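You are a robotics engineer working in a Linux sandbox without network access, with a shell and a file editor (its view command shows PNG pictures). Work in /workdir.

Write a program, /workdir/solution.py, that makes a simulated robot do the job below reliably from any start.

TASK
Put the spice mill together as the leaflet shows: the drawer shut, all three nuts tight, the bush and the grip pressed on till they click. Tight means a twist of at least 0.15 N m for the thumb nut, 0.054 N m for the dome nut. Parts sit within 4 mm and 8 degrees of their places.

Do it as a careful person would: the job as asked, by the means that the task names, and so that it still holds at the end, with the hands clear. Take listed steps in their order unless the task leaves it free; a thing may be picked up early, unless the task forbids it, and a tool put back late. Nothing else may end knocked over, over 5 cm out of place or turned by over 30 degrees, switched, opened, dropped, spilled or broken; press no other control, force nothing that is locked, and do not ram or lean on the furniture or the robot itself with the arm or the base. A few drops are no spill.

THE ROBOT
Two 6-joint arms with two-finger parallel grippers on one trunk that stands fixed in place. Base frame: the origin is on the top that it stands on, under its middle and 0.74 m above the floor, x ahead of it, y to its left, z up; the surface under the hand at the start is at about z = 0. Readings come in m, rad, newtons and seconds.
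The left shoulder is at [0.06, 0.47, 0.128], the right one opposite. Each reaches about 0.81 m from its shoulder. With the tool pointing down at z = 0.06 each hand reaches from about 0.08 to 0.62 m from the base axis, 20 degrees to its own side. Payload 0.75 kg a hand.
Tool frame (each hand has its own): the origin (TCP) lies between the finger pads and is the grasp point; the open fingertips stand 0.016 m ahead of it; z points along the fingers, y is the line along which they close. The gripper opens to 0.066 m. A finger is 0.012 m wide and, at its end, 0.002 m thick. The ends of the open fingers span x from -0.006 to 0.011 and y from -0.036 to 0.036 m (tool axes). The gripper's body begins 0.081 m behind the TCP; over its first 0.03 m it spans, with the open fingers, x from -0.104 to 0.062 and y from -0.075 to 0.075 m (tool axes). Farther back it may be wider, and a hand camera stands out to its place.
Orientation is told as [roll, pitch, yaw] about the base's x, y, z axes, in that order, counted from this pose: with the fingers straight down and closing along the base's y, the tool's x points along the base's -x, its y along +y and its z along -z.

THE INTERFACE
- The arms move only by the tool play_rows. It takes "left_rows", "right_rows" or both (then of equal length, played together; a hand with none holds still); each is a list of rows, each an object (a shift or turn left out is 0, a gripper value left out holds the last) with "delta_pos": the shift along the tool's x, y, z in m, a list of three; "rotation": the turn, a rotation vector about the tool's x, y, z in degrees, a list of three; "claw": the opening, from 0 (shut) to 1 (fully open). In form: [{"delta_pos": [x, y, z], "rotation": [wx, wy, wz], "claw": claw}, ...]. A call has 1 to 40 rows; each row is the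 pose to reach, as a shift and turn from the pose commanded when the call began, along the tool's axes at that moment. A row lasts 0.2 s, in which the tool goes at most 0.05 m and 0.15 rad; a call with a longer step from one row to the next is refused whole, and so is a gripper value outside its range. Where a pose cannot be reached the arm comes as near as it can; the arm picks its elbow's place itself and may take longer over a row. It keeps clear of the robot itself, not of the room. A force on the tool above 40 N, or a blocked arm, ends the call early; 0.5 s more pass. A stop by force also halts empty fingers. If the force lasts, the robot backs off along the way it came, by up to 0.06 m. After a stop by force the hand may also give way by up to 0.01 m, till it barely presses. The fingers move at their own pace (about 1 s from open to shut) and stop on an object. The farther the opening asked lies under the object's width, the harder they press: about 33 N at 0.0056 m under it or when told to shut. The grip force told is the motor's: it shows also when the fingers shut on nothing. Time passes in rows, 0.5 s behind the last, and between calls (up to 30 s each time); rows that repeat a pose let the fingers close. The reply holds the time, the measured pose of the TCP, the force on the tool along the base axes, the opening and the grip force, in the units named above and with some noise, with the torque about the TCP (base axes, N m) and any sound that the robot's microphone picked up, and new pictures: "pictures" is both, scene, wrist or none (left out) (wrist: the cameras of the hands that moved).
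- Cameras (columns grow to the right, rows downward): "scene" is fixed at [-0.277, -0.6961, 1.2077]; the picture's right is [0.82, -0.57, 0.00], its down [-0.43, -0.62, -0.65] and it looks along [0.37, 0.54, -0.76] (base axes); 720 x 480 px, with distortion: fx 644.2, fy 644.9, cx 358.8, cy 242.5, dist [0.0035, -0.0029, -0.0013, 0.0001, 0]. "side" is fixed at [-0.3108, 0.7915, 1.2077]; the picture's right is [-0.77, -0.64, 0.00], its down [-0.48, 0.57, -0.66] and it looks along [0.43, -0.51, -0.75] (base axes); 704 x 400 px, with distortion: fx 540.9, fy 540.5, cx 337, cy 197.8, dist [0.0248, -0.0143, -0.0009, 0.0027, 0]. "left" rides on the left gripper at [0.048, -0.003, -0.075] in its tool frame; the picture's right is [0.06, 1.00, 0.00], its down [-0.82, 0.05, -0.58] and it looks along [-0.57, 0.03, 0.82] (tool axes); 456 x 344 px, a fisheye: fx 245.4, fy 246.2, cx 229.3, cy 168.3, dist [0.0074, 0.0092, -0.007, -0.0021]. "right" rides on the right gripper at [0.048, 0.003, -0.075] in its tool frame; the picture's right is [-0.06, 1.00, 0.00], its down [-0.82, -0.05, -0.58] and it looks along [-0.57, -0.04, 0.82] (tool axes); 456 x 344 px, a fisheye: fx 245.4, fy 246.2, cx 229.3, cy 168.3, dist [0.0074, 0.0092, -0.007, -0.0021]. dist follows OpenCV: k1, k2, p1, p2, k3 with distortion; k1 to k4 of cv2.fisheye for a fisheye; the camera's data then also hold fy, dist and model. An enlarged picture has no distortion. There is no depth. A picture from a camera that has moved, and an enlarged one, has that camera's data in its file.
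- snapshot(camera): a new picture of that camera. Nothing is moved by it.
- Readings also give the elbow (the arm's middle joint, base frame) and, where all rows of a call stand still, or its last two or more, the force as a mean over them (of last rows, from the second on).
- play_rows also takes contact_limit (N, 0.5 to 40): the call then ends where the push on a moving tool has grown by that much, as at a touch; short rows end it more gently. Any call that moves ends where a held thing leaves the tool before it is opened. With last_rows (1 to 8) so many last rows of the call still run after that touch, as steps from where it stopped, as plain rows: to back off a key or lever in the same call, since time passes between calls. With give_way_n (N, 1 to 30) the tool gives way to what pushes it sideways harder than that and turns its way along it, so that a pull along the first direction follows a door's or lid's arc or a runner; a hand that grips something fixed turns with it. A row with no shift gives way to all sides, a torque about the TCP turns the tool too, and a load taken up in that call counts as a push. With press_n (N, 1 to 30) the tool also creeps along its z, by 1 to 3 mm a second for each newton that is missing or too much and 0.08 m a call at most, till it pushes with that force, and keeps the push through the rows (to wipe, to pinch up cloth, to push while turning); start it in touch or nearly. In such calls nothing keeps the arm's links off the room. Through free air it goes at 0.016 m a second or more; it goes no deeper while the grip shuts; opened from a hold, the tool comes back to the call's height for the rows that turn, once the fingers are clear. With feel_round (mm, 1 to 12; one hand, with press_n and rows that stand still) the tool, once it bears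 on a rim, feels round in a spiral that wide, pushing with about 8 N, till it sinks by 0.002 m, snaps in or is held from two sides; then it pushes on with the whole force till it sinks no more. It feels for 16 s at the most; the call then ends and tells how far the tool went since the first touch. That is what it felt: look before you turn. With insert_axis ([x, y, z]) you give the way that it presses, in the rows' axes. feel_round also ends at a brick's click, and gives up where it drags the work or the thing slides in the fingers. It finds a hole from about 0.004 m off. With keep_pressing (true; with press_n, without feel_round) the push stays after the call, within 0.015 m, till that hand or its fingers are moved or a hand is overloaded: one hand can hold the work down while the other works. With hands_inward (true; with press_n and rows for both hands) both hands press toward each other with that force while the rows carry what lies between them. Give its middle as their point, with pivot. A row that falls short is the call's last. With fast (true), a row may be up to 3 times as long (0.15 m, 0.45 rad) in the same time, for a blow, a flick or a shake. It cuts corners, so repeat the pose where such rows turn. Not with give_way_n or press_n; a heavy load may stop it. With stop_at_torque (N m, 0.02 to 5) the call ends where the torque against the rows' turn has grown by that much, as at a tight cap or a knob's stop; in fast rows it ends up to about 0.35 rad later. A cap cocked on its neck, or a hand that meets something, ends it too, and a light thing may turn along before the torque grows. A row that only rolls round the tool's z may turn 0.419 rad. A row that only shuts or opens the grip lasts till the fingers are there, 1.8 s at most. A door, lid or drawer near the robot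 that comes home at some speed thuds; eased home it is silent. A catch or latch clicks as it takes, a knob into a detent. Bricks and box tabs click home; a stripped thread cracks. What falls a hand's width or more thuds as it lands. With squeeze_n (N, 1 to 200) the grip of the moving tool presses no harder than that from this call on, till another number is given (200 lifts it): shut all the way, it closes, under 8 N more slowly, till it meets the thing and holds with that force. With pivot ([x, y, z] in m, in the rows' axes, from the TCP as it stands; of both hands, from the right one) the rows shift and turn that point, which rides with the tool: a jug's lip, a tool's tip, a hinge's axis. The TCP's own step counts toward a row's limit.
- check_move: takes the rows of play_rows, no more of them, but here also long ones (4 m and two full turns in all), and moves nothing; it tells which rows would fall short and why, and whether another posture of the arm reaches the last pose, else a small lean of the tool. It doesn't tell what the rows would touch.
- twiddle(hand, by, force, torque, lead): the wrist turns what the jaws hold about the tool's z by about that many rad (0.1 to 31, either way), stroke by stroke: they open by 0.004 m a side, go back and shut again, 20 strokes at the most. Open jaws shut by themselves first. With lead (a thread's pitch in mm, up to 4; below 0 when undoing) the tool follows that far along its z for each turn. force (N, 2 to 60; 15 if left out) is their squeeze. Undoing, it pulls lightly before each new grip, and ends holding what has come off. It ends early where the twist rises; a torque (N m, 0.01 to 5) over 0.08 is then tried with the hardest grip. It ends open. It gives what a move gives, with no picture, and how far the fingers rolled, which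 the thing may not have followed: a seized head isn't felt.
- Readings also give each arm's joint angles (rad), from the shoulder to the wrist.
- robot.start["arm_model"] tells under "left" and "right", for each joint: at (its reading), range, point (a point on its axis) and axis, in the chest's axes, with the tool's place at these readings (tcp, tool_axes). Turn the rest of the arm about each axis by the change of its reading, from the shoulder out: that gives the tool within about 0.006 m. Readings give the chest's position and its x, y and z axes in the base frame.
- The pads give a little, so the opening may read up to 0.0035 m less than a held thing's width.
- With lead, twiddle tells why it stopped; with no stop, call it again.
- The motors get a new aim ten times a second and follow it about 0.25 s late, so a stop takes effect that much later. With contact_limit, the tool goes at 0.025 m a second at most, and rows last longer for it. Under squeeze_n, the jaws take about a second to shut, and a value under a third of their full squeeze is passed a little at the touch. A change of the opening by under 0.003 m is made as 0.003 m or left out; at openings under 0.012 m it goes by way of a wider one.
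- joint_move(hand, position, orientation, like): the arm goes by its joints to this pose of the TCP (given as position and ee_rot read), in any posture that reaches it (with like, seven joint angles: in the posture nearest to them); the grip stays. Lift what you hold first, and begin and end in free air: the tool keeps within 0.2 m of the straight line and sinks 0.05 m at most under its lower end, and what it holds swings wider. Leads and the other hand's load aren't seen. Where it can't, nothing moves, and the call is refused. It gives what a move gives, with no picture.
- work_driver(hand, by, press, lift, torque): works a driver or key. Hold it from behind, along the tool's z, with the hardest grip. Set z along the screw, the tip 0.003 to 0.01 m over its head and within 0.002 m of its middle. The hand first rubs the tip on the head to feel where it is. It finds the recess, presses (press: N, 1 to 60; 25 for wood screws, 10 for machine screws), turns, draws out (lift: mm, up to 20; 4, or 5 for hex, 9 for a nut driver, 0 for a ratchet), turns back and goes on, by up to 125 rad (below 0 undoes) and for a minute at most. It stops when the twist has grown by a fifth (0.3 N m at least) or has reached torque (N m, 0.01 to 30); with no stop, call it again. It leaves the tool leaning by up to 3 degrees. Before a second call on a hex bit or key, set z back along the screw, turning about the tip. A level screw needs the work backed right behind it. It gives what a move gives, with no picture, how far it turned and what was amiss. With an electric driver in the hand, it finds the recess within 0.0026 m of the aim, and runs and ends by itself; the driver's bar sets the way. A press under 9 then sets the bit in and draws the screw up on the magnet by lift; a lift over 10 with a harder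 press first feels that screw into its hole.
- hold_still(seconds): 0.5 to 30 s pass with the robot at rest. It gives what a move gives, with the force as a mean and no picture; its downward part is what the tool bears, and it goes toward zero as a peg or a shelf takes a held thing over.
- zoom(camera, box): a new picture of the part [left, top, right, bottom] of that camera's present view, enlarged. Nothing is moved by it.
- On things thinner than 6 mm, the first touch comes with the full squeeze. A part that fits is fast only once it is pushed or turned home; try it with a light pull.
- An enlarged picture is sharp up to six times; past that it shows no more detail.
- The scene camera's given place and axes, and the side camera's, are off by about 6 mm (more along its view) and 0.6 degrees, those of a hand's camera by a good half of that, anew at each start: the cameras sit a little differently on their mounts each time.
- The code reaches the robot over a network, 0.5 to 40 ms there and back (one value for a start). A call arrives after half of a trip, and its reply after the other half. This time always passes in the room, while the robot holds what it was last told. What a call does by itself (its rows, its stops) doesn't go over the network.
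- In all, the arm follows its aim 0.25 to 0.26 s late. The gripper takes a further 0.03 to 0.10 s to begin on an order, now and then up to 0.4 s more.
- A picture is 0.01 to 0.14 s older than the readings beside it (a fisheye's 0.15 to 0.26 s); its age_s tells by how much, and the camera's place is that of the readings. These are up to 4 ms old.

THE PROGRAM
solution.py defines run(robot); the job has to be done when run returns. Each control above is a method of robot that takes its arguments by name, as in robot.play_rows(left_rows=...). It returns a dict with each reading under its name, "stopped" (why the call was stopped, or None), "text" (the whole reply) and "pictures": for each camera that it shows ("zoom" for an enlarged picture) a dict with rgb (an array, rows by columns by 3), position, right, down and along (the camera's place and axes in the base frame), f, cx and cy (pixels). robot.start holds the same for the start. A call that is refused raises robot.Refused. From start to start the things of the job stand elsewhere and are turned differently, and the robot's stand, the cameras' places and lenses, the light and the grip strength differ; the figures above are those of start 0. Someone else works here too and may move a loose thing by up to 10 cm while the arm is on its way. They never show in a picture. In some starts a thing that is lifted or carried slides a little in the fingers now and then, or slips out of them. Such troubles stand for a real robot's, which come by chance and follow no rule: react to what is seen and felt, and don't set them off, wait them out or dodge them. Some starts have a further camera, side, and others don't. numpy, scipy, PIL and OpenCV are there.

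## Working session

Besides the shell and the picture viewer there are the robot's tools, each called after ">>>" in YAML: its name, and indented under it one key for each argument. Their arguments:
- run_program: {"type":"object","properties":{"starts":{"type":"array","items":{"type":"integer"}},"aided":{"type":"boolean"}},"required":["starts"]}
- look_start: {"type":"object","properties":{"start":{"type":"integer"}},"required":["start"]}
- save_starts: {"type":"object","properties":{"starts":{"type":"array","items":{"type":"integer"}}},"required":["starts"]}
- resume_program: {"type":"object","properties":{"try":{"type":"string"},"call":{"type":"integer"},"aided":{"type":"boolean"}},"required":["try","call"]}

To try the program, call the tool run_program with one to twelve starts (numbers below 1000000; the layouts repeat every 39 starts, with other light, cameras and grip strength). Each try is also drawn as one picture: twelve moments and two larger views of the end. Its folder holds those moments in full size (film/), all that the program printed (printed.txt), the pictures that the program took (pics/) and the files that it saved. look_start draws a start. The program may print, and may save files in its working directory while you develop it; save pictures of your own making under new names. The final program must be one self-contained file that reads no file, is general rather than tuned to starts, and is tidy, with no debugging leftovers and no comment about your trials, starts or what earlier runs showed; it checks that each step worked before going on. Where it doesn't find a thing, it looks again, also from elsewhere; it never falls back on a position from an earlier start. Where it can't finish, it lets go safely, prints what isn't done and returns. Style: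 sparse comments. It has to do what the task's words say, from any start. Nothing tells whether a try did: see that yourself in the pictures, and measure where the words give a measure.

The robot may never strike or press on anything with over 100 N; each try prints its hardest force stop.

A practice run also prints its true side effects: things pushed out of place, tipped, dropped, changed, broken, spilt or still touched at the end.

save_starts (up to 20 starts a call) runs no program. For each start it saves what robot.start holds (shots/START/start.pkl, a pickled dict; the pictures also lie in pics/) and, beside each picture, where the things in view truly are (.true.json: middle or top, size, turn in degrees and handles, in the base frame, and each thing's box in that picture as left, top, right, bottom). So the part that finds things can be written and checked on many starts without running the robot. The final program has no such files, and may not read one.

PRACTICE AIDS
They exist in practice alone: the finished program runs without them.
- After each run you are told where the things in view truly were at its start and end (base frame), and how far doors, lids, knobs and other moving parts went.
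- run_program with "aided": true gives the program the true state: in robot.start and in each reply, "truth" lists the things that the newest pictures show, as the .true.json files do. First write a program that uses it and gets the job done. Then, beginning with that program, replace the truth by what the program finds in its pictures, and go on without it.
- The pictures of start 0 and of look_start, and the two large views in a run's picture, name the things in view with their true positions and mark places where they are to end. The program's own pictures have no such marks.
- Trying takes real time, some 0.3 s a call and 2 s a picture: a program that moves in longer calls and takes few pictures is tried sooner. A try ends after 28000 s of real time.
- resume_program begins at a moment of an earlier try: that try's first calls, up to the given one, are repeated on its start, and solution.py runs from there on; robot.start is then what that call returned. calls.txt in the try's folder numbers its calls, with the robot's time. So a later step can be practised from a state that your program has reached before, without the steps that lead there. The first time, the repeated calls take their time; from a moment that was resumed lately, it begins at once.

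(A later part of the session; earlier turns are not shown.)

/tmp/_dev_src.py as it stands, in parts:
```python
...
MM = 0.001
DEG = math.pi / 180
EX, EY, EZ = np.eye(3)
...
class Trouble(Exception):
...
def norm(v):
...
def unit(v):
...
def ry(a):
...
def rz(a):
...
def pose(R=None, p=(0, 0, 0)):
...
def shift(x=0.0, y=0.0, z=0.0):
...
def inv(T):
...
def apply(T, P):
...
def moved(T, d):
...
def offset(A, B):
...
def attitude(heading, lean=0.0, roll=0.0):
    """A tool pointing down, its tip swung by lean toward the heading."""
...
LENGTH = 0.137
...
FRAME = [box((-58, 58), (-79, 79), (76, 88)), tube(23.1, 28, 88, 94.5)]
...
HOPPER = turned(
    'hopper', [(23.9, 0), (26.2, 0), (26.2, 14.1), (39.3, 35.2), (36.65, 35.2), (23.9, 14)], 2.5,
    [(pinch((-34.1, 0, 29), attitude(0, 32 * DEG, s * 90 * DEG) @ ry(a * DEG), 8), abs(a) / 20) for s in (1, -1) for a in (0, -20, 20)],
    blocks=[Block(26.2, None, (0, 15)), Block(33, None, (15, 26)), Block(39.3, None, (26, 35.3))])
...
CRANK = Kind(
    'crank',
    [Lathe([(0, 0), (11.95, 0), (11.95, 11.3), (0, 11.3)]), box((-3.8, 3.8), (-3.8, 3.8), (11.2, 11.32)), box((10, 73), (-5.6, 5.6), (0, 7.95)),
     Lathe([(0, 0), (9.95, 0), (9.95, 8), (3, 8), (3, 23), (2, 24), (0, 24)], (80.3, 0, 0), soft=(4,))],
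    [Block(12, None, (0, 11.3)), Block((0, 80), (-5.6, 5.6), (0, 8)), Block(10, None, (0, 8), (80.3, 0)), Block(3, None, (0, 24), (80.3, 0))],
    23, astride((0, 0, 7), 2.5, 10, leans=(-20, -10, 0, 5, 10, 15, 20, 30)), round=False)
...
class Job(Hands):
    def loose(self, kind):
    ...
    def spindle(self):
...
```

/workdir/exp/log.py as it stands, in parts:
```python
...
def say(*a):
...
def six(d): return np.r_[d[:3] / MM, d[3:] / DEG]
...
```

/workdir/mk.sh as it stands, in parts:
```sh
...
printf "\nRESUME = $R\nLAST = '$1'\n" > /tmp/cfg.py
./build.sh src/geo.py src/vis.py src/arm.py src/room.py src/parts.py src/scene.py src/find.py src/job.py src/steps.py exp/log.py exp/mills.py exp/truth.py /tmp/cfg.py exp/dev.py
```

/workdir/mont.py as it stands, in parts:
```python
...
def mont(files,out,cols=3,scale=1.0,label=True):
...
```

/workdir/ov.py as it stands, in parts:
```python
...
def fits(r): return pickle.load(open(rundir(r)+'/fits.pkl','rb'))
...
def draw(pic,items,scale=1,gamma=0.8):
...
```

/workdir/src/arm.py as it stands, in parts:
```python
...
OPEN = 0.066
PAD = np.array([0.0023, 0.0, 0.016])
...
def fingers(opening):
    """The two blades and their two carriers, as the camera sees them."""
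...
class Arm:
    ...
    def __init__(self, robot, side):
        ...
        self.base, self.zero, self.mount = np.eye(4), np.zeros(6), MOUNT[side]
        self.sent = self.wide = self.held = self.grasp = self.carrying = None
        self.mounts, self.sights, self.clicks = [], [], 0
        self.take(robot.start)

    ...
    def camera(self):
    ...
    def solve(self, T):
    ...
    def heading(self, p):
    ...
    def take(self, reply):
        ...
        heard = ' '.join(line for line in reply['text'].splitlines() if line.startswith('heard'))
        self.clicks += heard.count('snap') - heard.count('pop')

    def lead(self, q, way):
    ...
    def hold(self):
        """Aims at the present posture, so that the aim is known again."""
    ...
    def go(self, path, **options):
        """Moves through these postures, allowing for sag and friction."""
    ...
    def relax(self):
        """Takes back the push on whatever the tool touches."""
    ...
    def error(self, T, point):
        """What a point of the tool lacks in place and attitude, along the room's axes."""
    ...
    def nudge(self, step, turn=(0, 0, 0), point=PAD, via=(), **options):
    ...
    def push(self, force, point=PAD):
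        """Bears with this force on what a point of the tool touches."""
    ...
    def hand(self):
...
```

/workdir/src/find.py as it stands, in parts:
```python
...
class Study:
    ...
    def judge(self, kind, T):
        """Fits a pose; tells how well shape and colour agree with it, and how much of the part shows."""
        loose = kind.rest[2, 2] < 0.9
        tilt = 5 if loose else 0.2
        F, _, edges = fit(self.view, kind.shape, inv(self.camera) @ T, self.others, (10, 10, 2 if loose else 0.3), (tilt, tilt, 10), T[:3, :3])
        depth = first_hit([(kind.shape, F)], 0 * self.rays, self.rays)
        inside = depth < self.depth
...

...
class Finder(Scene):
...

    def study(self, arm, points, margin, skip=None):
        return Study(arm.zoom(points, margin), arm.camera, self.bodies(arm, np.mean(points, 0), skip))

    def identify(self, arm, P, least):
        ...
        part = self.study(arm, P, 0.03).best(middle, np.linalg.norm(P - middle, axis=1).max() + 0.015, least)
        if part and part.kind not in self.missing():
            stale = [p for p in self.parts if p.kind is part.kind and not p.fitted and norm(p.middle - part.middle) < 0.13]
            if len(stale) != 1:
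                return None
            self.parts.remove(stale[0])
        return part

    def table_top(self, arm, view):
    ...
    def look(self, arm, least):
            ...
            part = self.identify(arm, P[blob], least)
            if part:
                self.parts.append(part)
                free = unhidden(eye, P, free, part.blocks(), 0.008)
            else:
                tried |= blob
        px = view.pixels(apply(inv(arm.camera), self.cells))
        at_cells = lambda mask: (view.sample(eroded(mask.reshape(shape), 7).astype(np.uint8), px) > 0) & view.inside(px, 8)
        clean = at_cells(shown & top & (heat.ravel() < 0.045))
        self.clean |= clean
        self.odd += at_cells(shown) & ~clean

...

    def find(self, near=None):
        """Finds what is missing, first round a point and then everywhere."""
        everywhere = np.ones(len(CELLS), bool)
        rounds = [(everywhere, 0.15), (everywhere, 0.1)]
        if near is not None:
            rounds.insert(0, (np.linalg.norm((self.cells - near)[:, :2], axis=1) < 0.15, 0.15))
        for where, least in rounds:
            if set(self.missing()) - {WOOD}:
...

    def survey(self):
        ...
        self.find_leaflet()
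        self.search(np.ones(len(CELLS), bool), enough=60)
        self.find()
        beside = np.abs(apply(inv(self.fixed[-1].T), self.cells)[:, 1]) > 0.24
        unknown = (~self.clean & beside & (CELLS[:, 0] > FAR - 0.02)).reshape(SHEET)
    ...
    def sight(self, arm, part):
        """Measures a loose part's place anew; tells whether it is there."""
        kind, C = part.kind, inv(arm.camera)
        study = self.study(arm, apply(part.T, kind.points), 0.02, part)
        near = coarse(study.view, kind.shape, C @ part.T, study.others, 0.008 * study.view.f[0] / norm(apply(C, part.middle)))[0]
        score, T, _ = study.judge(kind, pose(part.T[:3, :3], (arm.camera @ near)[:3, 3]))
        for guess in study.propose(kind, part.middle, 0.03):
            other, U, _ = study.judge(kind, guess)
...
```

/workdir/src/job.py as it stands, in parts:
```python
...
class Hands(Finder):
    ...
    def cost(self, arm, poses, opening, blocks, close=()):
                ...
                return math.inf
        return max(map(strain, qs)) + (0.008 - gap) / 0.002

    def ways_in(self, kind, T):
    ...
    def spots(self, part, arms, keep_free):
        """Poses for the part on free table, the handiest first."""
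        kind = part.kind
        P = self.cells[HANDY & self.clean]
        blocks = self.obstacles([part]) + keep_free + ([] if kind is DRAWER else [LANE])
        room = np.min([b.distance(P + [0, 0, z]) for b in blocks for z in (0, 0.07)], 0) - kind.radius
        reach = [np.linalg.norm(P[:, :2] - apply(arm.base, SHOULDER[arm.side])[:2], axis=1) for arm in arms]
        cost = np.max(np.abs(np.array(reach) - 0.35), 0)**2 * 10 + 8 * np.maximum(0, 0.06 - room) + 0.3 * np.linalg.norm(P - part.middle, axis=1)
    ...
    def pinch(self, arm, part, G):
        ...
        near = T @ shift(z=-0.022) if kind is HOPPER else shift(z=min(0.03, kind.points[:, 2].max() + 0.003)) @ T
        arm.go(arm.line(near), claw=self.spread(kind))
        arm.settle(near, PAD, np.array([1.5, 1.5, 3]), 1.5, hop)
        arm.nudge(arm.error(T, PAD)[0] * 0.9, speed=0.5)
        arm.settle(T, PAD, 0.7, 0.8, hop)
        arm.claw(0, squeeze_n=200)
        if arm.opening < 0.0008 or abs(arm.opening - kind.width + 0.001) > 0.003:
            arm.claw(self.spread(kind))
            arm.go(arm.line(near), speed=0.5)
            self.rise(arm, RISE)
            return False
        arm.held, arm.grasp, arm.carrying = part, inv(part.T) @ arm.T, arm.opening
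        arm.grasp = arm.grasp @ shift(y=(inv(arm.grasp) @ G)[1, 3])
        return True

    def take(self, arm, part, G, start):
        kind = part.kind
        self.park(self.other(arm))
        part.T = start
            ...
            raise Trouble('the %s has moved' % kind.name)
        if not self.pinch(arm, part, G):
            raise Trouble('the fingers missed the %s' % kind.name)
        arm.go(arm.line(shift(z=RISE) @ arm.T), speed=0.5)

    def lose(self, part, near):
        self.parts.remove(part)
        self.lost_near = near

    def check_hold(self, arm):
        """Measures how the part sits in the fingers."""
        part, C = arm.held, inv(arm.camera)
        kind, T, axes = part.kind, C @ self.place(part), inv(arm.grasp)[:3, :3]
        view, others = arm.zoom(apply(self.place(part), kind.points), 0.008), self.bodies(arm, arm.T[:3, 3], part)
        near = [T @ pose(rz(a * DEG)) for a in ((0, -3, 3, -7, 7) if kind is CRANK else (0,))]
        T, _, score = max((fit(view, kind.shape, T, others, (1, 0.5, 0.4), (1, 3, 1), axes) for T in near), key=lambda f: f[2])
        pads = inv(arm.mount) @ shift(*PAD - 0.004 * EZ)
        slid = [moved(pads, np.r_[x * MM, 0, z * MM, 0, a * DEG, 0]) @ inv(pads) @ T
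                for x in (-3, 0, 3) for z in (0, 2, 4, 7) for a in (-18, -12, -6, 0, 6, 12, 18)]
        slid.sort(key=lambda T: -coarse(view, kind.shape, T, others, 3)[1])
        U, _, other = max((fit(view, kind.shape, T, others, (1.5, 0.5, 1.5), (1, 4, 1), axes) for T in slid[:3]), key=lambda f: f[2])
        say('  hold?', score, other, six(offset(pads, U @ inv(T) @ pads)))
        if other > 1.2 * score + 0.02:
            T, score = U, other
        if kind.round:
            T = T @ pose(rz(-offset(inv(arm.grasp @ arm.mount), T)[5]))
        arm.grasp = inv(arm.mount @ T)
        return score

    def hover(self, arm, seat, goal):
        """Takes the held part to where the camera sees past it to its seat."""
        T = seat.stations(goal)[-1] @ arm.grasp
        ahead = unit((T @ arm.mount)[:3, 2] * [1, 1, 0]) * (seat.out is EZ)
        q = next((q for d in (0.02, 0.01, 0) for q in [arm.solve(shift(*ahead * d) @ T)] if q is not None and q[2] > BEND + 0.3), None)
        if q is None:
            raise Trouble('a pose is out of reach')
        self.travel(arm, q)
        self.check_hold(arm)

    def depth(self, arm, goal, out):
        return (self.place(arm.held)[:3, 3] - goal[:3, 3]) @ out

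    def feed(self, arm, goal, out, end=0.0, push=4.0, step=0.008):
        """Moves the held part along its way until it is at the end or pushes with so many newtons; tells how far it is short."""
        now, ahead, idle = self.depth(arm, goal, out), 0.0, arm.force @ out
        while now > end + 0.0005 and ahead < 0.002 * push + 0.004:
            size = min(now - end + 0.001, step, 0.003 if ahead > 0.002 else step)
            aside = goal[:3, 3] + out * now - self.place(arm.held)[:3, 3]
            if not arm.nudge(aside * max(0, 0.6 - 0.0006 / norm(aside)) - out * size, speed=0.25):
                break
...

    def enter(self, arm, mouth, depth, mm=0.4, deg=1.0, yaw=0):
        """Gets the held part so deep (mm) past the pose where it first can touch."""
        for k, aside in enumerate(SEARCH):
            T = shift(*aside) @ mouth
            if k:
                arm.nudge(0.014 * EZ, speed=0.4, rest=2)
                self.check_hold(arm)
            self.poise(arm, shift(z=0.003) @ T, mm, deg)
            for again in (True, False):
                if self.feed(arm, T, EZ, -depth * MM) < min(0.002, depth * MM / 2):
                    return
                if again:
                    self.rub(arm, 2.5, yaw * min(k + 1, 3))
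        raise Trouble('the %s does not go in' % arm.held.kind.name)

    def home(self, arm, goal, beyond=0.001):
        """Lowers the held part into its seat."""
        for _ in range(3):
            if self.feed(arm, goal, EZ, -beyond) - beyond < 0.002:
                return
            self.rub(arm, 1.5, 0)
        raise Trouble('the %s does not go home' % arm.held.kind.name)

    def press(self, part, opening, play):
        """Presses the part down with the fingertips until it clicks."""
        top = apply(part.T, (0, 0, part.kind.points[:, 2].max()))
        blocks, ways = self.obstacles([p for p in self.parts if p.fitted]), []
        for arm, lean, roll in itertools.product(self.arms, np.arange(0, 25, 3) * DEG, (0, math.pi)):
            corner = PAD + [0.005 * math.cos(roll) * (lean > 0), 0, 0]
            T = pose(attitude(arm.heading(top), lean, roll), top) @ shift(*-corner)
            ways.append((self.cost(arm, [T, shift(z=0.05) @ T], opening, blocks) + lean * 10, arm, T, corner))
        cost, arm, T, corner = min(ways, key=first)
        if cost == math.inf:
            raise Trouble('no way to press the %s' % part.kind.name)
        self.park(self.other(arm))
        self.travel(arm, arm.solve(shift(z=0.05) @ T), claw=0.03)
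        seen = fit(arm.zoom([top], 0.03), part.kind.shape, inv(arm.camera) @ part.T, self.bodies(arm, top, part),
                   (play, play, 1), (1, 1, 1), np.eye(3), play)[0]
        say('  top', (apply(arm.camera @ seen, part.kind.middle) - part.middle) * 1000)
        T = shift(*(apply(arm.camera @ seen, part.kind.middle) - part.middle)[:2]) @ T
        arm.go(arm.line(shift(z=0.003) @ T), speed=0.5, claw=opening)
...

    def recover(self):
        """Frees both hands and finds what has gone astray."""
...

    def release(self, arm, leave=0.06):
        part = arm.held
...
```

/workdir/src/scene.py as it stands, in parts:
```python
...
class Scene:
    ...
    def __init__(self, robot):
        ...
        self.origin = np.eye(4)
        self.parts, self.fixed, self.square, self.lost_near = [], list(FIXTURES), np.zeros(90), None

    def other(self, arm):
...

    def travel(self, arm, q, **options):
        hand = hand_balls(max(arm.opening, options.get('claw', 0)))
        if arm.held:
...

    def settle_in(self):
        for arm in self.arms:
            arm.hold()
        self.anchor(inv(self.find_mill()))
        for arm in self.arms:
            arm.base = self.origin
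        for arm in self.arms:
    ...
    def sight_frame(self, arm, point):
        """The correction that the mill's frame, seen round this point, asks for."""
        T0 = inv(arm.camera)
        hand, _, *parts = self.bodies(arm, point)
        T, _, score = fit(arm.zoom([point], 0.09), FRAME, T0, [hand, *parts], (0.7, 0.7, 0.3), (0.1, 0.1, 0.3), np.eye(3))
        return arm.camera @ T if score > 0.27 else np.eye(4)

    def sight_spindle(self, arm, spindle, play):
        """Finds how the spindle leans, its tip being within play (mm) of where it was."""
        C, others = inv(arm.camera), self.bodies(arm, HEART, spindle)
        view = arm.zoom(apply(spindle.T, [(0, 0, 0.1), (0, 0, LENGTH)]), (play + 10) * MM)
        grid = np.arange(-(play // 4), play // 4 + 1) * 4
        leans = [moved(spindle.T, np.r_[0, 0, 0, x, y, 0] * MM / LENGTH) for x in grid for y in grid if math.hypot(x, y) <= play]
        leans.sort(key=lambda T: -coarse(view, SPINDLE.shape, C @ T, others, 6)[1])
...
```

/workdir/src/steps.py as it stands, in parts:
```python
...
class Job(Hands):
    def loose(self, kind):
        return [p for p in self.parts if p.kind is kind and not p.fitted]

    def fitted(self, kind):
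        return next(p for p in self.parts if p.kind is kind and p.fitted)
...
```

```bash
cd /workdir; cp -r src old/src_ctx6a; python3 - <<'EOF'
import re
def sub(path, old, new, n=1):
    s = open(path).read()
    assert s.count(old) >= 1, (path, old)
    assert n == 0 or s.count(old) == n, (path, old, s.count(old))
    open(path, 'w').write(s.replace(old, new))

# arm
sub('src/arm.py', "self.mounts, self.sights, self.clicks = [], [], 0", "self.mounts, self.sights, self.sounds = [], [], collections.Counter()")
sub('src/arm.py', "        self.clicks += heard.count('snap') - heard.count('pop')\n", "        self.sounds.update(snap=heard.count('snap'), pop=heard.count('pop'))\n")
sub('src/arm.py', "self.sent = self.wide = self.held = self.grasp = self.carrying = None", "self.sent = self.wide = self.held = self.grasp = self.planned = self.carrying = None")

# scene
sub('src/scene.py', """        self.parts, self.fixed, self.square, self.lost_near = [], list(FIXTURES), np.zeros(90), None
""", """        self.parts, self.fixed, self.shunned, self.square = [], list(FIXTURES), [], np.zeros(90)
        self.lost_near = self.tried = self.nut = None
""")
sub('src/scene.py', """    def travel(self, arm, q, **options):
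""", """    def heard(self, sound):
        return sum(arm.sounds[sound] for arm in self.arms)

    def travel(self, arm, q, **options):
        if q is None:
            raise Trouble('a pose is out of reach')
""")
sub('src/scene.py', """        T0 = inv(arm.camera)
        hand, _, *parts = self.bodies(arm, point)
        T, _, score = fit(arm.zoom([point], 0.09), FRAME, T0, [hand, *parts], (0.7, 0.7, 0.3), (0.1, 0.1, 0.3), np.eye(3))
""", """        view = arm.zoom([point], 0.09)
        hand, _, *parts = self.bodies(arm, point)
        T, _, score = fit(view, FRAME, inv(arm.camera), [hand, *parts], (0.7, 0.7, 0.3), (0.1, 0.1, 0.3), np.eye(3))
""")
sub('src/scene.py', """        C, others = inv(arm.camera), self.bodies(arm, HEART, spindle)
        view = arm.zoom(apply(spindle.T, [(0, 0, 0.1), (0, 0, LENGTH)]), (play + 10) * MM)
""", """        view = arm.zoom(apply(spindle.T, [(0, 0, 0.1), (0, 0, LENGTH)]), (play + 10) * MM)
        C, others = inv(arm.camera), self.bodies(arm, HEART, spindle)
""")
sub('src/scene.py', """    def settle_in(self):
        for arm in self.arms:
            arm.hold()
""", """    def settle_in(self):
        self.origin, self.fixed = np.eye(4), list(FIXTURES)
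        for arm in self.arms:
            arm.base, arm.zero, arm.sights = np.eye(4), np.zeros(6), []
            arm.hold()
""")

# find
sub('src/find.py', """        loose = kind.rest[2, 2] < 0.9
        tilt = 5 if loose else 0.2
        F, _, edges = fit(self.view, kind.shape, inv(self.camera) @ T, self.others, (10, 10, 2 if loose else 0.3), (tilt, tilt, 10), T[:3, :3])
""", """        guess = self.view, kind.shape, inv(self.camera) @ T, self.others
        F, _, edges = fit(*guess, (10, 10, 0.5), (0.2, 0.2, 10), T[:3, :3])
        if kind.rest[2, 2] < 0.9:
            propped, _, better = fit(*guess, (10, 10, 2), (5, 5, 10), T[:3, :3])
            F, edges = (propped, better) if better > 1.2 * edges else (F, edges)
""")
sub('src/find.py', """        if part and part.kind not in self.missing():
            stale = [p for p in self.parts if p.kind is part.kind and not p.fitted and norm(p.middle - part.middle) < 0.13]
            if len(stale) != 1:
                return None
            self.parts.remove(stale[0])
        return part
""", """        if part:
            wanted = part.kind in self.missing()
            stale = [p for p in self.loose(part.kind) if norm(p.middle - part.middle) < (0.012 if wanted else 0.13)]
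            if len(stale) == 1:
                self.parts.remove(stale[0])
            elif not wanted:
                return None
        return part
""")
sub('src/find.py', """    def study(self, arm""", """    def loose(self, kind):
        return [p for p in self.parts if p.kind is kind and not p.fitted]

    def study(self, arm""")
sub('src/find.py', """        kind, C = part.kind, inv(arm.camera)
        study = self.study(arm, apply(part.T, kind.points), 0.02, part)
        near = coarse(study.view, kind.shape, C @ part.T, study.others, 0.008 * study.view.f[0] / norm(apply(C, part.middle)))[0]
        score, T, _ = study.judge(kind, pose(part.T[:3, :3], (arm.camera @ near)[:3, 3]))
""", """        study = self.study(arm, apply(part.T, part.kind.points), 0.02, part)
        kind, eye = part.kind, arm.camera[:3, 3]
        near = coarse(study.view, kind.shape, inv(arm.camera) @ part.T, study.others, 0.008 * study.view.f[0] / norm(part.middle - eye))[0]
        ray = apply(arm.camera @ near, kind.middle) - eye
        score, T, _ = study.judge(kind, shift(*eye + ray * (part.middle - eye)[2] / ray[2] - part.middle) @ part.T)
""")
sub('src/find.py', """    def find(self, near=None):
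        \"\"\"Finds what is missing, first round a point and then everywhere.\"\"\"
        everywhere = np.ones(len(CELLS), bool)
        rounds = [(everywhere, 0.15), (everywhere, 0.1)]
        if near is not None:
            rounds.insert(0, (np.linalg.norm((self.cells - near)[:, :2], axis=1) < 0.15, 0.15))
""", """    def find(self):
        \"\"\"Finds what is missing, first round where it was lost and then everywhere.\"\"\"
        everywhere = np.ones(len(CELLS), bool)
        rounds = [(everywhere, 0.15), (everywhere, 0.1)]
        if self.lost_near is not None:
            rounds.insert(0, (np.linalg.norm((self.cells - self.lost_near)[:, :2], axis=1) < 0.15, 0.15))
""")
sub('src/find.py', """        self.search(np.ones(len(CELLS), bool), enough=60)
        self.find()
""", """        self.search(np.ones(len(CELLS), bool), enough=60)
""")

# job
sub('src/job.py', """        return max(map(strain, qs)) + (0.008 - gap) / 0.002
""", """        failures = sum(norm((S - poses[0])[:3, 3]) < 0.012 and norm(S[:3, :3] - poses[0][:3, :3]) < 0.3 for S in self.shunned)
        return max(map(strain, qs)) + (0.008 - gap) / 0.002 + 2 * failures
""")
sub('src/job.py', """        arm.go(arm.line(near), claw=self.spread(kind))
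        arm.settle(near, PAD, np.array([1.5, 1.5, 3]), 1.5, hop)
        arm.nudge(arm.error(T, PAD)[0] * 0.9, speed=0.5)
        arm.settle(T, PAD, 0.7, 0.8, hop)
        arm.claw(0, squeeze_n=200)
        if arm.opening < 0.0008 or abs(arm.opening - kind.width + 0.001) > 0.003:
            arm.claw(self.spread(kind))
            arm.go(arm.line(near), speed=0.5)
            self.rise(arm, RISE)
            return False
        arm.held, arm.grasp, arm.carrying = part, inv(part.T) @ arm.T, arm.opening
""", """        arm.claw(self.spread(kind))
        if (arm.go(arm.line(near)) and arm.settle(near, PAD, np.array([1.5, 1.5, 3]), 1.5, hop)
                and arm.nudge(arm.error(T, PAD)[0] * 0.9, speed=0.5) and arm.settle(T, PAD, 0.7, 0.8, hop)):
            arm.claw(0, squeeze_n=200)
        if arm.opening < 0.0008 or abs(arm.opening - kind.width + 0.001) > 0.003:
            arm.claw(self.spread(kind))
            arm.go(arm.line(near), speed=0.5)
            self.rise(arm, RISE)
            return False
        arm.held, arm.grasp, arm.planned, arm.carrying = part, inv(part.T) @ arm.T, G, arm.opening
""")
sub('src/job.py', """        kind = part.kind
        self.park(self.other(arm))
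        part.T = start
        self.travel(arm, arm.solve(self.ways_in(kind, start @ G)[-1]), claw=OPEN)
""", """        kind, above = part.kind, self.ways_in(part.kind, start @ G)[-1]
        self.park(self.other(arm))
        part.T = start
        self.travel(arm, arm.solve(above), claw=OPEN if self.cost(arm, [above], OPEN, self.obstacles()) < math.inf else self.spread(kind))
""")
sub('src/job.py', """        if not self.pinch(arm, part, G):
            raise Trouble('the fingers missed the %s' % kind.name)
        arm.go(arm.line(shift(z=RISE) @ arm.T), speed=0.5)

    def lose(self, part, near):
        self.parts.remove(part)
        self.lost_near = near
""", """        self.tried = part.T @ G
        if not self.pinch(arm, part, G):
            raise Trouble('the fingers missed the %s' % kind.name)
        self.rise(arm, RISE)

    def lose(self, part, near):
        self.parts, self.lost_near = [p for p in self.parts if p is not part], near
""")
s = open('src/job.py').read()
a, b = s.index("    def check_hold(self, arm):"), s.index("    def depth(self, arm")
s = s[:a] + '''    def check_hold(self, arm):
        """Measures how the part sits in the fingers."""
        part, kind = arm.held, arm.held.kind
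        view, others = arm.zoom(apply(self.place(part), kind.points), 0.008), self.bodies(arm, arm.T[:3, 3], part)
        T, axes, pads = inv(arm.grasp @ arm.mount), inv(arm.grasp)[:3, :3], inv(arm.mount) @ shift(*PAD - 0.004 * EZ)

        def best(poses, mm, deg):
            if len(poses) > 5:
                poses = sorted(poses, key=lambda T: -coarse(view, kind.shape, T, others, 3)[1])[:3]
            return max((fit(view, kind.shape, T, others, mm, deg, axes)[::2] for T in poses), key=lambda f: f[1])

        def slid(T, xs, zs, rolls, pitches):
            moves = itertools.product(xs, [0], zs, rolls, pitches, [0])
            return [moved(pads, np.array(d) * np.repeat([MM, DEG], 3)) @ inv(pads) @ T for d in moves]

        if kind is HOPPER:
            mm, deg = (2, 2, 2), (6, 6, 6)
            T, score = best(slid(T, [0], [0], (-8, -4, 0, 4, 8), (-8, -4, 0, 4, 8)), mm, deg)
        else:
            mm, deg = (1.5, 0.5, 1.5), (1, 4, 1)
            T, score = best([T @ pose(rz(a * DEG)) for a in ((0, -3, 3, -7, 7) if kind is CRANK else (0,))], (1, 0.5, 0.4), (1, 3, 1))
        U, other = best(slid(T, (-3, 0, 3), (0, 2, 4, 7), [0], range(-18, 19, 6)), mm, deg)
        say('  hold?', score, other, six(offset(pads, U @ inv(T) @ pads)))
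        if other > 1.12 * score + 0.01:
            T, score = U, other
        if kind.round:
            T = T @ pose(rz(-offset(inv(arm.grasp @ arm.mount), T)[5]))
        arm.grasp = inv(arm.mount @ T)
        return score

    def hover(self, arm, seat, goal):
        """Takes the held part to where the camera sees past it to its seat."""
        T, blocks = seat.stations(goal)[-1] @ arm.grasp, self.blocks(arm)
        ahead = unit((T @ arm.mount)[:3, 2] * [1, 1, 0]) * (seat.out is EZ)
        mouth = goal[:3, 3] + seat.out * seat.free + [0.007 * rz(a)[:, 0] - z * EZ for a in range(6) for z in (0, 0.015)]
        bodies, places = [arm.hand(), (arm.held.kind.shape, inv(arm.grasp @ arm.mount))], []
        for on, aside in itertools.product((0.02, 0.01, 0), (0, 0.025, -0.025)):
            U = shift(*ahead * on + np.cross(EZ, ahead) * aside) @ T
            X = apply(inv(U @ arm.mount), mouth)
            hidden = np.mean(first_hit(bodies, 0 * X, X) < 1)
            if arm.solve(U) is not None:
                places.append((hidden + 4 * abs(aside) - 4 * on + 2 * (self.cost(arm, [U], arm.opening, blocks) == math.inf), arm.solve(U)))
        self.tried = goal @ arm.grasp
        self.travel(arm, min(places, key=first, default=(0, None))[1])
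        self.check_hold(arm)

''' + s[b:]
a, b = s.index("    def enter(self, arm"), s.index("    def release(self, arm")
s = s[:a] + '''    def enter(self, arm, mouth, depth, mm=0.4, deg=1.0, yaw=0):
        """Gets the held part so deep (mm) past the pose where it first can touch."""
        for k, aside in enumerate(SEARCH):
            T = shift(*aside) @ mouth
            if k:
                arm.nudge(0.014 * EZ, speed=0.4)
                self.check_hold(arm)
            if not self.poise(arm, shift(z=0.003) @ T, mm, deg):
                break
            for again in (True, False):
                if self.feed(arm, T, EZ, -depth * MM) < min(0.002, depth * MM / 2):
                    return
                if again:
                    self.rub(arm, 2.5, yaw * min(k + 1, 3))
        raise Trouble('the %s does not go in' % arm.held.kind.name)

    def home(self, arm, goal, beyond, slack=2):
        """Lowers the held part into its seat, at most so far (mm) beyond it or short of it."""
        for _ in range(3):
            if self.feed(arm, goal, EZ, -beyond * MM) < (beyond + slack) * MM:
                return
            self.rub(arm, 1.5, 0)
        raise Trouble('the %s does not go home' % arm.held.kind.name)

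    def sight_fitted(self, arm, part, play):
        """Corrects a fitted part's place, which is known to within play (mm) sideways."""
        view = arm.zoom([part.middle], 0.025 + play * MM)
        seen = fit(view, part.kind.shape, inv(arm.camera) @ part.T, self.bodies(arm, part.middle, part), (play, play, 1), (1, 1, 1), np.eye(3), play)
        say('  top', seen[2], (apply(arm.camera @ seen[0], part.kind.middle) - part.middle) * 1000)
        part.T = shift(*(apply(arm.camera @ seen[0], part.kind.middle) - part.middle)[:2]) @ part.T

    def press(self, part, opening, play):
        """Presses the part down with the fingertips until it clicks."""
        top = lambda: apply(part.T, (0, 0, part.kind.points[:, 2].max()))
        blocks, ways = self.obstacles([p for p in self.parts if p.fitted]), []
        close = [b for p in self.parts if p.fitted and p is not part for b in p.blocks()]
        for arm, swing, lean, roll in itertools.product(self.arms, (0, -30, 30, -60, 60), np.arange(0, 25, 3) * DEG, (0, math.pi)):
            corner = PAD + [0.005 * math.cos(roll) * (lean > 0), 0, 0]
            T = pose(attitude(arm.heading(top()) + swing * DEG, lean, roll), top()) @ shift(*-corner)
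            ways.append((self.cost(arm, [T, shift(z=0.05) @ T], opening, blocks, close) + lean * 10 + abs(swing) / 100, arm, T, corner))
        cost, arm, T, corner = min(ways, key=first)
        if cost == math.inf:
            raise Trouble('no way to press the %s' % part.kind.name)
        self.park(self.other(arm))
        self.travel(arm, arm.solve(shift(z=0.05) @ T), claw=0.03)
        self.sight_fitted(arm, part, play)
        T, snaps = shift(*top() - apply(T, corner)) @ T, self.heard('snap')
        arm.claw(opening)
        arm.go(arm.line(shift(z=0.003) @ T), speed=0.5)
        if arm.settle(shift(z=0.003) @ T, corner, np.array([0.8, 0.8, 1.5]), 0.8):
            arm.nudge(-0.006 * EZ, speed=0.25)
            for newtons in (10, 15, 20, 25, 30, 35, 41, 48):
                going = self.heard('snap') == snaps and arm.push(-newtons * EZ, corner)
                say('  press', newtons, arm.force, (apply(arm.T, corner) - top()) * 1000)
                if not going:
                    break
        arm.relax()
        self.rise(arm, 0.06)
        if self.heard('snap') == snaps:
            raise Trouble('the %s does not click' % part.kind.name)

    def poise(self, arm, T, mm, deg, nose=(0, 0, 0)):
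        """Brings the held part down to T; tells whether nothing was in the way."""
        return (arm.go(arm.line(shift(z=0.008) @ T @ arm.grasp), speed=0.5) and arm.go(arm.line(T @ arm.grasp), speed=0.3)
                and arm.settle(T @ arm.grasp, apply(inv(arm.grasp), nose), np.array([mm, mm, mm + 0.8]), deg))

    def lay(self, arm, goal):
        part = arm.held
        self.travel(arm, arm.solve(shift(z=RISE) @ goal @ arm.grasp))
        self.poise(arm, shift(z=0.004) @ goal, 2, 2)
        self.feed(arm, goal, EZ, -0.001, 2)
        self.release(arm)
        part.T = shift(*(part.T - goal)[:2, 3]) @ goal

    def put_down(self, arm):
        part, blocks = arm.held, self.obstacles([arm.held])
        for grasp, limit in ((arm.grasp, 5), (arm.planned, 5), (arm.planned, math.inf)):
            for spot in itertools.islice(self.spots(part, [arm], []), 200):
                cost, goal = self.pick_cost(arm, part, spot, grasp, blocks)
                if cost < limit:
                    arm.grasp = grasp
                    return self.lay(arm, goal)
        raise Trouble('no place to put the %s down' % part.kind.name)

    def free_hand(self, arm):
        """Takes the hand off the mill, and lays down what it carries."""
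        arm.relax()
        if arm.held and (arm.held.fitted or not arm.carrying):
            arm.claw(self.spread(arm.held.kind))
            if not arm.held.fitted:
                self.lose(arm.held, arm.T[:3, 3])
            arm.held = None
        self.rise(arm, max(0.27 - arm.T[2, 3], 0.01) if norm(arm.T[:2, 3]) < 0.1 else max(0.08 - arm.T[2, 3], 0.01))
        if arm.held:
            self.put_down(arm)

    def free_hands(self):
        for arm in self.arms:
            for _ in range(3):
                with contextlib.suppress(Trouble, arm.robot.Refused):
                    self.free_hand(arm)
                if not arm.held:
                    break
            else:
                raise Trouble('the %s cannot be laid down' % arm.held.kind.name)

''' + s[b:]
open('src/job.py', 'w').write(s)
EOF
grep -n "def release" -A25 src/job.py
```

```text
351:    def release(self, arm, leave=0.06):
352-        part = arm.held
353-        part.T = self.place(part)
354-        arm.relax()
355-        arm.claw(part.kind.width + 0.008)
356-        arm.held = None
357-        if part.kind is HOPPER:
358-            arm.go(arm.line(arm.T @ shift(z=-0.022)), speed=0.5)
359-        self.rise(arm, leave)
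360-
361-    def rise(self, arm, height):
362-        """Goes straight up, drawing the hand in where the arm's reach ends."""
363-        inward = -rz(arm.heading(arm.T[:3, 3]))[:, 0]
364-        for back in np.arange(5) * 0.15:
365-            T = shift(*(EZ + back * inward) * height) @ arm.T
366-            q = arm.solve(T)
367-            if q is not None and q[2] > BEND + 0.2:
368-                break
369-        arm.go(arm.line(T), speed=0.6, rest=1)
```

```bash
cd /workdir; grep -h " pin \| top \|drawer 0" runs/02[5-9]*/trace.txt; grep -A42 "== 15 " runs/029_start8/trace.txt | cut -c1-150
```

```text
644   pin 0.11 [ 0.16  0.16 -0.01 -0.05  0.02  3.17]
117   plan drawer 0.2s left final 0.25 [-259.28   97.71] [-83.   0.] lean [10, 10]
119   sight drawer 0.32 [0.41 2.86 0.27]
141   plan drawer 0.1s right final 0.23 [-158.73    4.87] [-83.   0.] lean [10, 10]
144   sight drawer 0.48 [-0.08  0.25  0.91]
184   drawer 0.40 [ 0.64  0.2   0.7  -0.07 -0.14 -0.08] -31.70
207   drawer 0.36 [-1.58 -1.    0.6   0.02 -0.33  0.2 ] -0.26
120   plan drawer 0.1s left final 0.28 [-45.7  179.33] [-83.   0.] lean [10, 10]
122   sight drawer 0.32 [-0.9   0.82  0.48]
151   drawer 0.49 [ 0.08  0.73  0.42 -0.   -0.34 -0.42] -32.04
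170   drawer 0.44 [-0.19 -0.02  0.23 -0.02 -0.54  0.  ] -0.20
483   top [ 0.65 -1.03  0.87]
744   pin 0.17 [-0.2   0.56 -0.02 -0.02 -0.   -3.93]
759   top [-0.86  0.97 -0.34]
124   plan drawer 0.1s left final 0.25 [-25.5  257.82] [-83.   0.] lean [10, 10]
127   sight drawer 0.39 [-2.66 -0.42  0.73]
162   drawer 0.39 [ 0.57 -1.43  0.45  0.06 -0.22  0.64] -31.48
186   drawer 0.44 [-2.61 -0.95  0.5   0.06 -0.4   0.17] -0.88
679   top [ 0.94 -0.93  1.04]
914   pin 0.31 [ 0.83  0.29 -0.04 -0.03  0.1   1.13]
934   top [-1.11 -0.35 -0.29]
793 == 15 dome_nut t 1064.20
793   plan dome nut 3.4s right relay 0.30 [ 172.2  -157.32] [-150.13 -101.1 ] lean [15, 15]
796   sight dome nut 0.30 [2.56 1.89 1.44]
798   settle True 1 [ 2.52  1.69 -1.27] -> [ 0.39  0.69  0.13  0.25  0.04 -0.22]
806   settle True 7 [-1.25 -0.64 -3.3 ] -> [-0.12 -0.71  0.32  0.11  0.12 -0.11]
813   settle True 2 [0.7  1.96 0.54] -> [ 0.23  1.4   0.74  0.75 -0.01 -0.12]
814   feed 1 left 2.19 [ 1.29  0.02  1.19 -0.15  0.16  0.1 ] F [-0.4 -3.1  4.8]
818   TRUE dome nut [-150. -100.   10.] 35.00 0 [0.0, 0.019] 
818        mine [-149.84  -99.82   10.69]
818   plan dome nut 0.6s left final 0.01 [-149.82  -99.85] [0. 0.] lean [0, 0]
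821   sight dome nut 0.40 [-1.19 -0.37  0.61]
823   settle True 1 [-1.6  -0.21 -2.71] -> [ 0.09 -0.28 -0.02  0.05  0.1   0.02]
831   settle True 7 [ 0.61 -0.6  -2.32] -> [-0.55  0.11  0.22 -0.43  0.04  0.16]
835   hold? 0.29 0.28 [-0.12  0.04  0.23 -0.12 -1.8  -0.03]
835   hold 0.29 open 20.80 [ 0.48  0.19 -0.    0.15 -1.38  0.  ]
836   tip 0.15 [  0.61  -0.14 193.  ] 31 [31.0]
839   settle True 1 [ 0.35  4.31 -2.43] -> [-0.19 -0.14 -0.15 -0.04 -0.19 -0.24]
844   settle True 2 [ 0.6  -0.15  2.2 ] -> [ 0.37  0.18 -0.35 -0.15 -0.04 -0.19]
846   feed 2 left 7.92 [-0.12  1.02  7.92 -0.14  0.2   0.12] F [ 2.7 -3.8  4.6]
847   roll True 2.50 M 0.01 F [ 1.6 -3.4  1.8] tip [  0.72  -0.86 191.62] 20.50
849   pull 1.48 [-0.4  0.2 -4.9] 8.50
851 == 16 tighten_dome_nut t 1154.30
858   settle True 6 [-1.26  2.66 -6.54] -> [-0.08  0.35 -0.52  0.7   0.41 -0.27]
859   roll True 2.49 M 0.02 F [-0.3  0.9  3.7] tip [ -0.76  -0.87 187.75] 20.50
867   settle True 7 [ 0.71 -0.15  4.22] -> [-0.26  0.86  0.43  0.27  0.31 -0.29]
868   roll True 2.49 M 0.00 F [ 0.1 -1.2  2. ] tip [ -0.86  -0.85 184.76] 20.50
874   settle True 5 [ 2.66 -0.6   2.49] -> [0.26 0.23 0.02 0.16 0.2  0.07]
875   roll True 2.49 M 0.01 F [ 0.9 -2.4  5.2] tip [ -0.68  -0.66 185.3 ] 20.80
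878   settle True 2 [ 0.42 -0.43  1.92] -> [ 0.06 -0.81  0.42 -0.02  0.21  0.08]
879   roll True 2.49 M 0.02 F [-1.8  0.5  0.8] tip [ -0.58  -0.55 185.41] 20.50
881   roll True 2.49 M -0.01 F [-1.1  1.5  0.2] tip [ -1.33  -0.84 184.81] 20.50
883   roll True 2.49 M 0.02 F [-0.7 -2.   3.1] tip [ -0.84  -0.56 184.25] 20.50
885 STOP play_rows stopped in row 24 (left hand): the torque grew by the amount asked; the commanded pose is now the measured one
886   roll False 1.68 M -0.02 F [ 2.1 -1.8  1.1] tip [ -0.73  -0.45 184.44] 20.80
889   settle True 2 [ 1.45 -0.32  0.84] -> [ 0.49  0.83 -1.01 -0.09  0.13 -0.52]
890 STOP play_rows stopped in row 12 (left hand): the torque grew by the amount asked; the commanded pose is now the measured one
891   roll False 0.42 M -0.03 F [ 1.4 -2.2 -0.8] tip [ -1.03  -0.55 185.05] 20.50
891   tight after 5.43 stopped in row 12 (left hand): the torque grew by the amount asked; the commanded pose is now the measured one
895   roll True 2.46 M 0.01 F [ 1.8 -2.3  1.2] tip [ -0.71  -0.47 185.3 ] 21.50
899   TRUE dome nut [  1.   0. 193.] -73.00 0 [0.184, 0.203] 
899 == 17 grip t 1265.10
899   plan grip 0.8s right final 2.24 [  44.83 -284.42] [  0.  -80.3] lean [37, 50]
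902   sight grip 0.37 [ 0.12 -1.42  3.19]
```

```bash
cd /workdir; cat ov.py | head -50; cat > t45.py <<'EOF'
from ov import *
import glob
ims=[]
for r,n in (('029_start8',914),('029_start35',744)):
    F=fits(r)
    f=[f for k,f in F.items() if k[0]==n][-1]
    v=View(f[0]); T0=f[5][0]
    res=[]
    for droop in (0,2,4,6):
        T=T0@pose(ry(droop*DEG))
        U,_,s=fit(v,CRANK.shape,T,f[3],(1,1,0.7),(1,2,5),np.eye(3))
        d=offset(T0,U); print(r,droop,round(s,2),(d[:3]*1000).round(1),np.degrees(d[3:]).round(1), (apply(inv(f[2])@U,(0.0803,0,0.024))*1000).round(1))
        res.append((s,U))
    U=max(res,key=first)[1]
    ims+= [draw(f[0],[(CRANK.shape,f[2],f[3])],1),draw(f[0],[(CRANK.shape,U,f[3])],1)]
mont(ims,'v/a.png',2,1,False)
EOF
sed -i 's/^    def recover(self):/    def recover_old(self):/' src/job.py; OMP_NUM_THREADS=1 python3 t45.py
```

```text
"""ov.py run n1 n2 ... : overlays of logged fits (no n: list)"""
from dev import *
import types
from mont import mont
g=load('src/geo.py','src/vis.py','src/arm.py','src/room.py','src/parts.py','src/scene.py','src/find.py','src/job.py','src/steps.py')
globals().update({k:v for k,v in g.items() if k!='__name__'})
m=types.ModuleType('sol'); m.__dict__.update(g); sys.modules['sol']=m
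np.set_printoptions(linewidth=200,suppress=True,precision=2)
_vi=View.__init__
def _vinit(self,pic): _vi(self,pic); self.pic=pic
View.__init__=_vinit
def rundir(r): return sorted(glob.glob('/workdir/runs/'+r+'*'),key=len)[0] if not os.path.exists('/workdir/runs/'+r) else '/workdir/runs/'+r
def fits(r): return pickle.load(open(rundir(r)+'/fits.pkl','rb'))
def log(r): return pickle.load(open(rundir(r)+'/log.pkl','rb'))
def draw(pic,items,scale=1,gamma=0.8):
    v=View(pic); im=cv2.resize((255*(v.rgb/255.)**gamma).astype(np.uint8),None,fx=scale,fy=scale,interpolation=cv2.INTER_CUBIC)
    for shape,T,o in items:
        try: P,px,n,ol,idx=v.outline(shape,T,o,7)
        except Exception: continue
        for p,k in zip(px,ol): cv2.circle(im,(int(((p[0]+.5)*scale-.5)*16),int(((p[1]+.5)*scale-.5)*16)),12,(255,0,255) if k else (0,255,255),-1,cv2.LINE_AA,4)
    return im
def show(spec,scale=1):
    r,ns=spec.split(':'); F=fits(r); out=[]
    for n in map(int,ns.split(',')):
        fs=[f for k,f in F.items() if k[0]==n]
        im=draw(fs[0][0],[f[1:4] for f in fs],scale); cv2.putText(im,'%s:%d %s'%(r[-7:],n,' '.join('%.2f'%f[4] for f in fs)),(4,16),0,0.5,(255,0,0),1); out.append(im)
    return out
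if __name__=='__main__':
    if ':' not in sys.argv[1]: print([(k[0],round(float(f[4]),2)) for k,f in fits(sys.argv[1]).items()])
    else:
        sc=float(os.environ.get('S',0.8)); ims=[i for s in sys.argv[1:] for i in show(s,sc)]
        mont(ims,'v/a.png',int(os.environ.get('C',4)),1,False)
029_start8 0 0.31 [ 0.7  0.3 -0. ] [-0.1  0.7  1.1] [80.5  0.  23.2]
029_start8 2 0.28 [0.6 0.3 0. ] [-0.2  2.   1.1] [80.8  0.1 21.5]
029_start8 4 0.27 [ 0.6 -0.1  0. ] [-0.2  2.2  1.5] [80.9  0.1 21.2]
029_start8 6 0.24 [ 0.5 -0.2  0. ] [0.  4.2 1.4] [81.5 -0.1 18.3]
029_start35 0 0.16 [-0.2  0.6 -0. ] [-0.  -0.5 -0.9] [80.1  0.1 24.7]
029_start35 2 0.17 [ 0.2  0.6 -0. ] [-0.1  1.8 -1.4] [81.5 -0.5 21.4]
029_start35 4 0.1 [ 0.3 -0.3 -0. ] [-0.2  4.7 -0.7] [82.5 -0.5 17.4]
029_start35 6 0.05 [ 0.1 -0.4  0. ] [-0.   6.  -0.1] [82.8  0.3 15.5]
```

View /workdir/v/a.png

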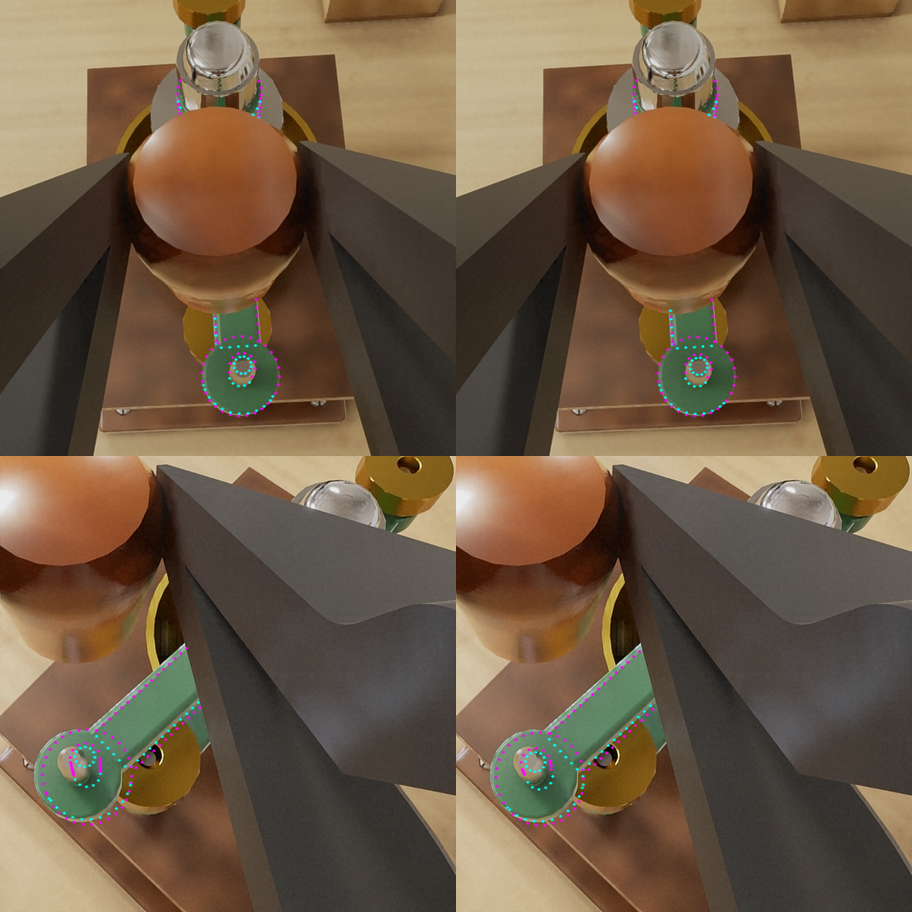

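```bash
cd /workdir; cat > t45.py <<'EOF'
from ov import *
import glob
ims=[]
for r,n in (('029_start8',914),('029_start35',744)):
    F=fits(r)
    f=[f for k,f in F.items() if k[0]==n][-1]
    v=View(f[0]); T0=f[5][0]
    res=[]
    for shape in (CRANK.shape,CRANK.shape[3:]):
      res=[]
      for a in (-2,0,2):
       for droop in (0,2):
        T=T0@pose(rz(a*DEG)@ry(droop*DEG))
        U,_,s=fit(v,shape,T,f[3],(1.5,1.5,1),(1,2,5),np.eye(3),4)
        d=offset(T0,U); print(r,a,droop,round(s,2),(d[:3]*1000).round(1),np.degrees(d[3:]).round(1), (apply(inv(f[2])@U,(0.0803,0,0.024))*1000).round(1))
        res.append((s,U))
      U=max(res,key=first)[1]
      ims+= [draw(f[0],[(shape,U,f[3])],1)]
mont(ims,'v/a.png',2,1,False)
EOF
OMP_NUM_THREADS=1 python3 t45.py
```

```text
029_start8 -2 0 0.24 [0.7 2.2 0.1] [-0.1  1.4 -0.2] [80.7  0.1 22.3]
029_start8 -2 2 0.24 [0.7 2.3 0.2] [-0.1  1.9 -0.2] [80.8  0.1 21.8]
029_start8 0 0 0.28 [0.7 0.3 0.1] [-0.1  1.5  1.1] [80.8  0.1 22.2]
029_start8 0 2 0.28 [0.7 0.3 0.1] [-0.1  1.9  1.2] [80.8  0.1 21.7]
029_start8 2 0 0.27 [ 0.7 -0.1  0.1] [-0.2  1.5  1.4] [80.8  0.1 22.1]
029_start8 2 2 0.26 [0.4 0.4 0.1] [0.1 2.4 1.2] [80.7  0.2 20.9]
029_start8 -2 0 0.29 [0.7 0.2 0. ] [-0.1  1.5  1.2] [80.7  0.1 22.1]
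029_start8 -2 2 0.31 [0.7 0.2 0.1] [-0.1  1.9  1.3] [80.9  0.1 21.6]
029_start8 0 0 0.29 [0.7 0.1 0. ] [-0.2  1.5  1.3] [80.8  0.1 22. ]
029_start8 0 2 0.32 [0.7 0.1 0. ] [-0.2  1.9  1.3] [80.9  0.1 21.5]
029_start8 2 0 0.29 [ 0.7 -0.   0. ] [-0.2  1.5  1.4] [80.8  0.1 22. ]
029_start8 2 2 0.32 [ 0.7 -0.   0. ] [-0.3  1.9  1.4] [80.9  0.1 21.5]
029_start35 -2 0 0.31 [ 0.8 -0.9  0. ] [-0.2  2.4 -1.4] [82.3 -2.1 20.6]
029_start35 -2 2 0.32 [ 0.3 -0.7 -0.4] [-0.8  3.6 -2.1] [82.2 -2.6 18.5]
029_start35 0 0 0.31 [ 0.8 -0.9  0. ] [-0.2  2.4 -1.4] [82.3 -2.1 20.6]
029_start35 0 2 0.31 [ 0.7 -1.   0.1] [-0.2  2.6 -1.4] [82.3 -2.1 20.5]
029_start35 2 0 0.31 [ 0.8 -1.   0. ] [-0.2  2.4 -1.4] [82.3 -2.1 20.6]
029_start35 2 2 0.3 [ 0.7 -1.1  0.1] [-0.3  2.6 -1.3] [82.3 -2.1 20.4]
029_start35 -2 0 0.4 [ 0.8 -0.   0. ] [-0.1  2.5 -2. ] [82.3 -2.1 20.6]
029_start35 -2 2 0.27 [ 0.5 -0.  -0.1] [-0.4  3.1 -2.3] [82.2 -2.3 19.6]
029_start35 0 0 0.4 [ 0.8 -0.1  0. ] [-0.1  2.5 -2. ] [82.3 -2.1 20.6]
029_start35 0 2 0.41 [ 0.7 -0.1  0.1] [-0.1  2.6 -2. ] [82.3 -2.1 20.4]
029_start35 2 0 0.37 [ 0.8 -0.2  0. ] [-0.1  2.4 -1.9] [82.3 -2.1 20.6]
029_start35 2 2 0.41 [ 0.7 -0.2  0.1] [-0.1  2.6 -1.9] [82.3 -2.1 20.4]
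```

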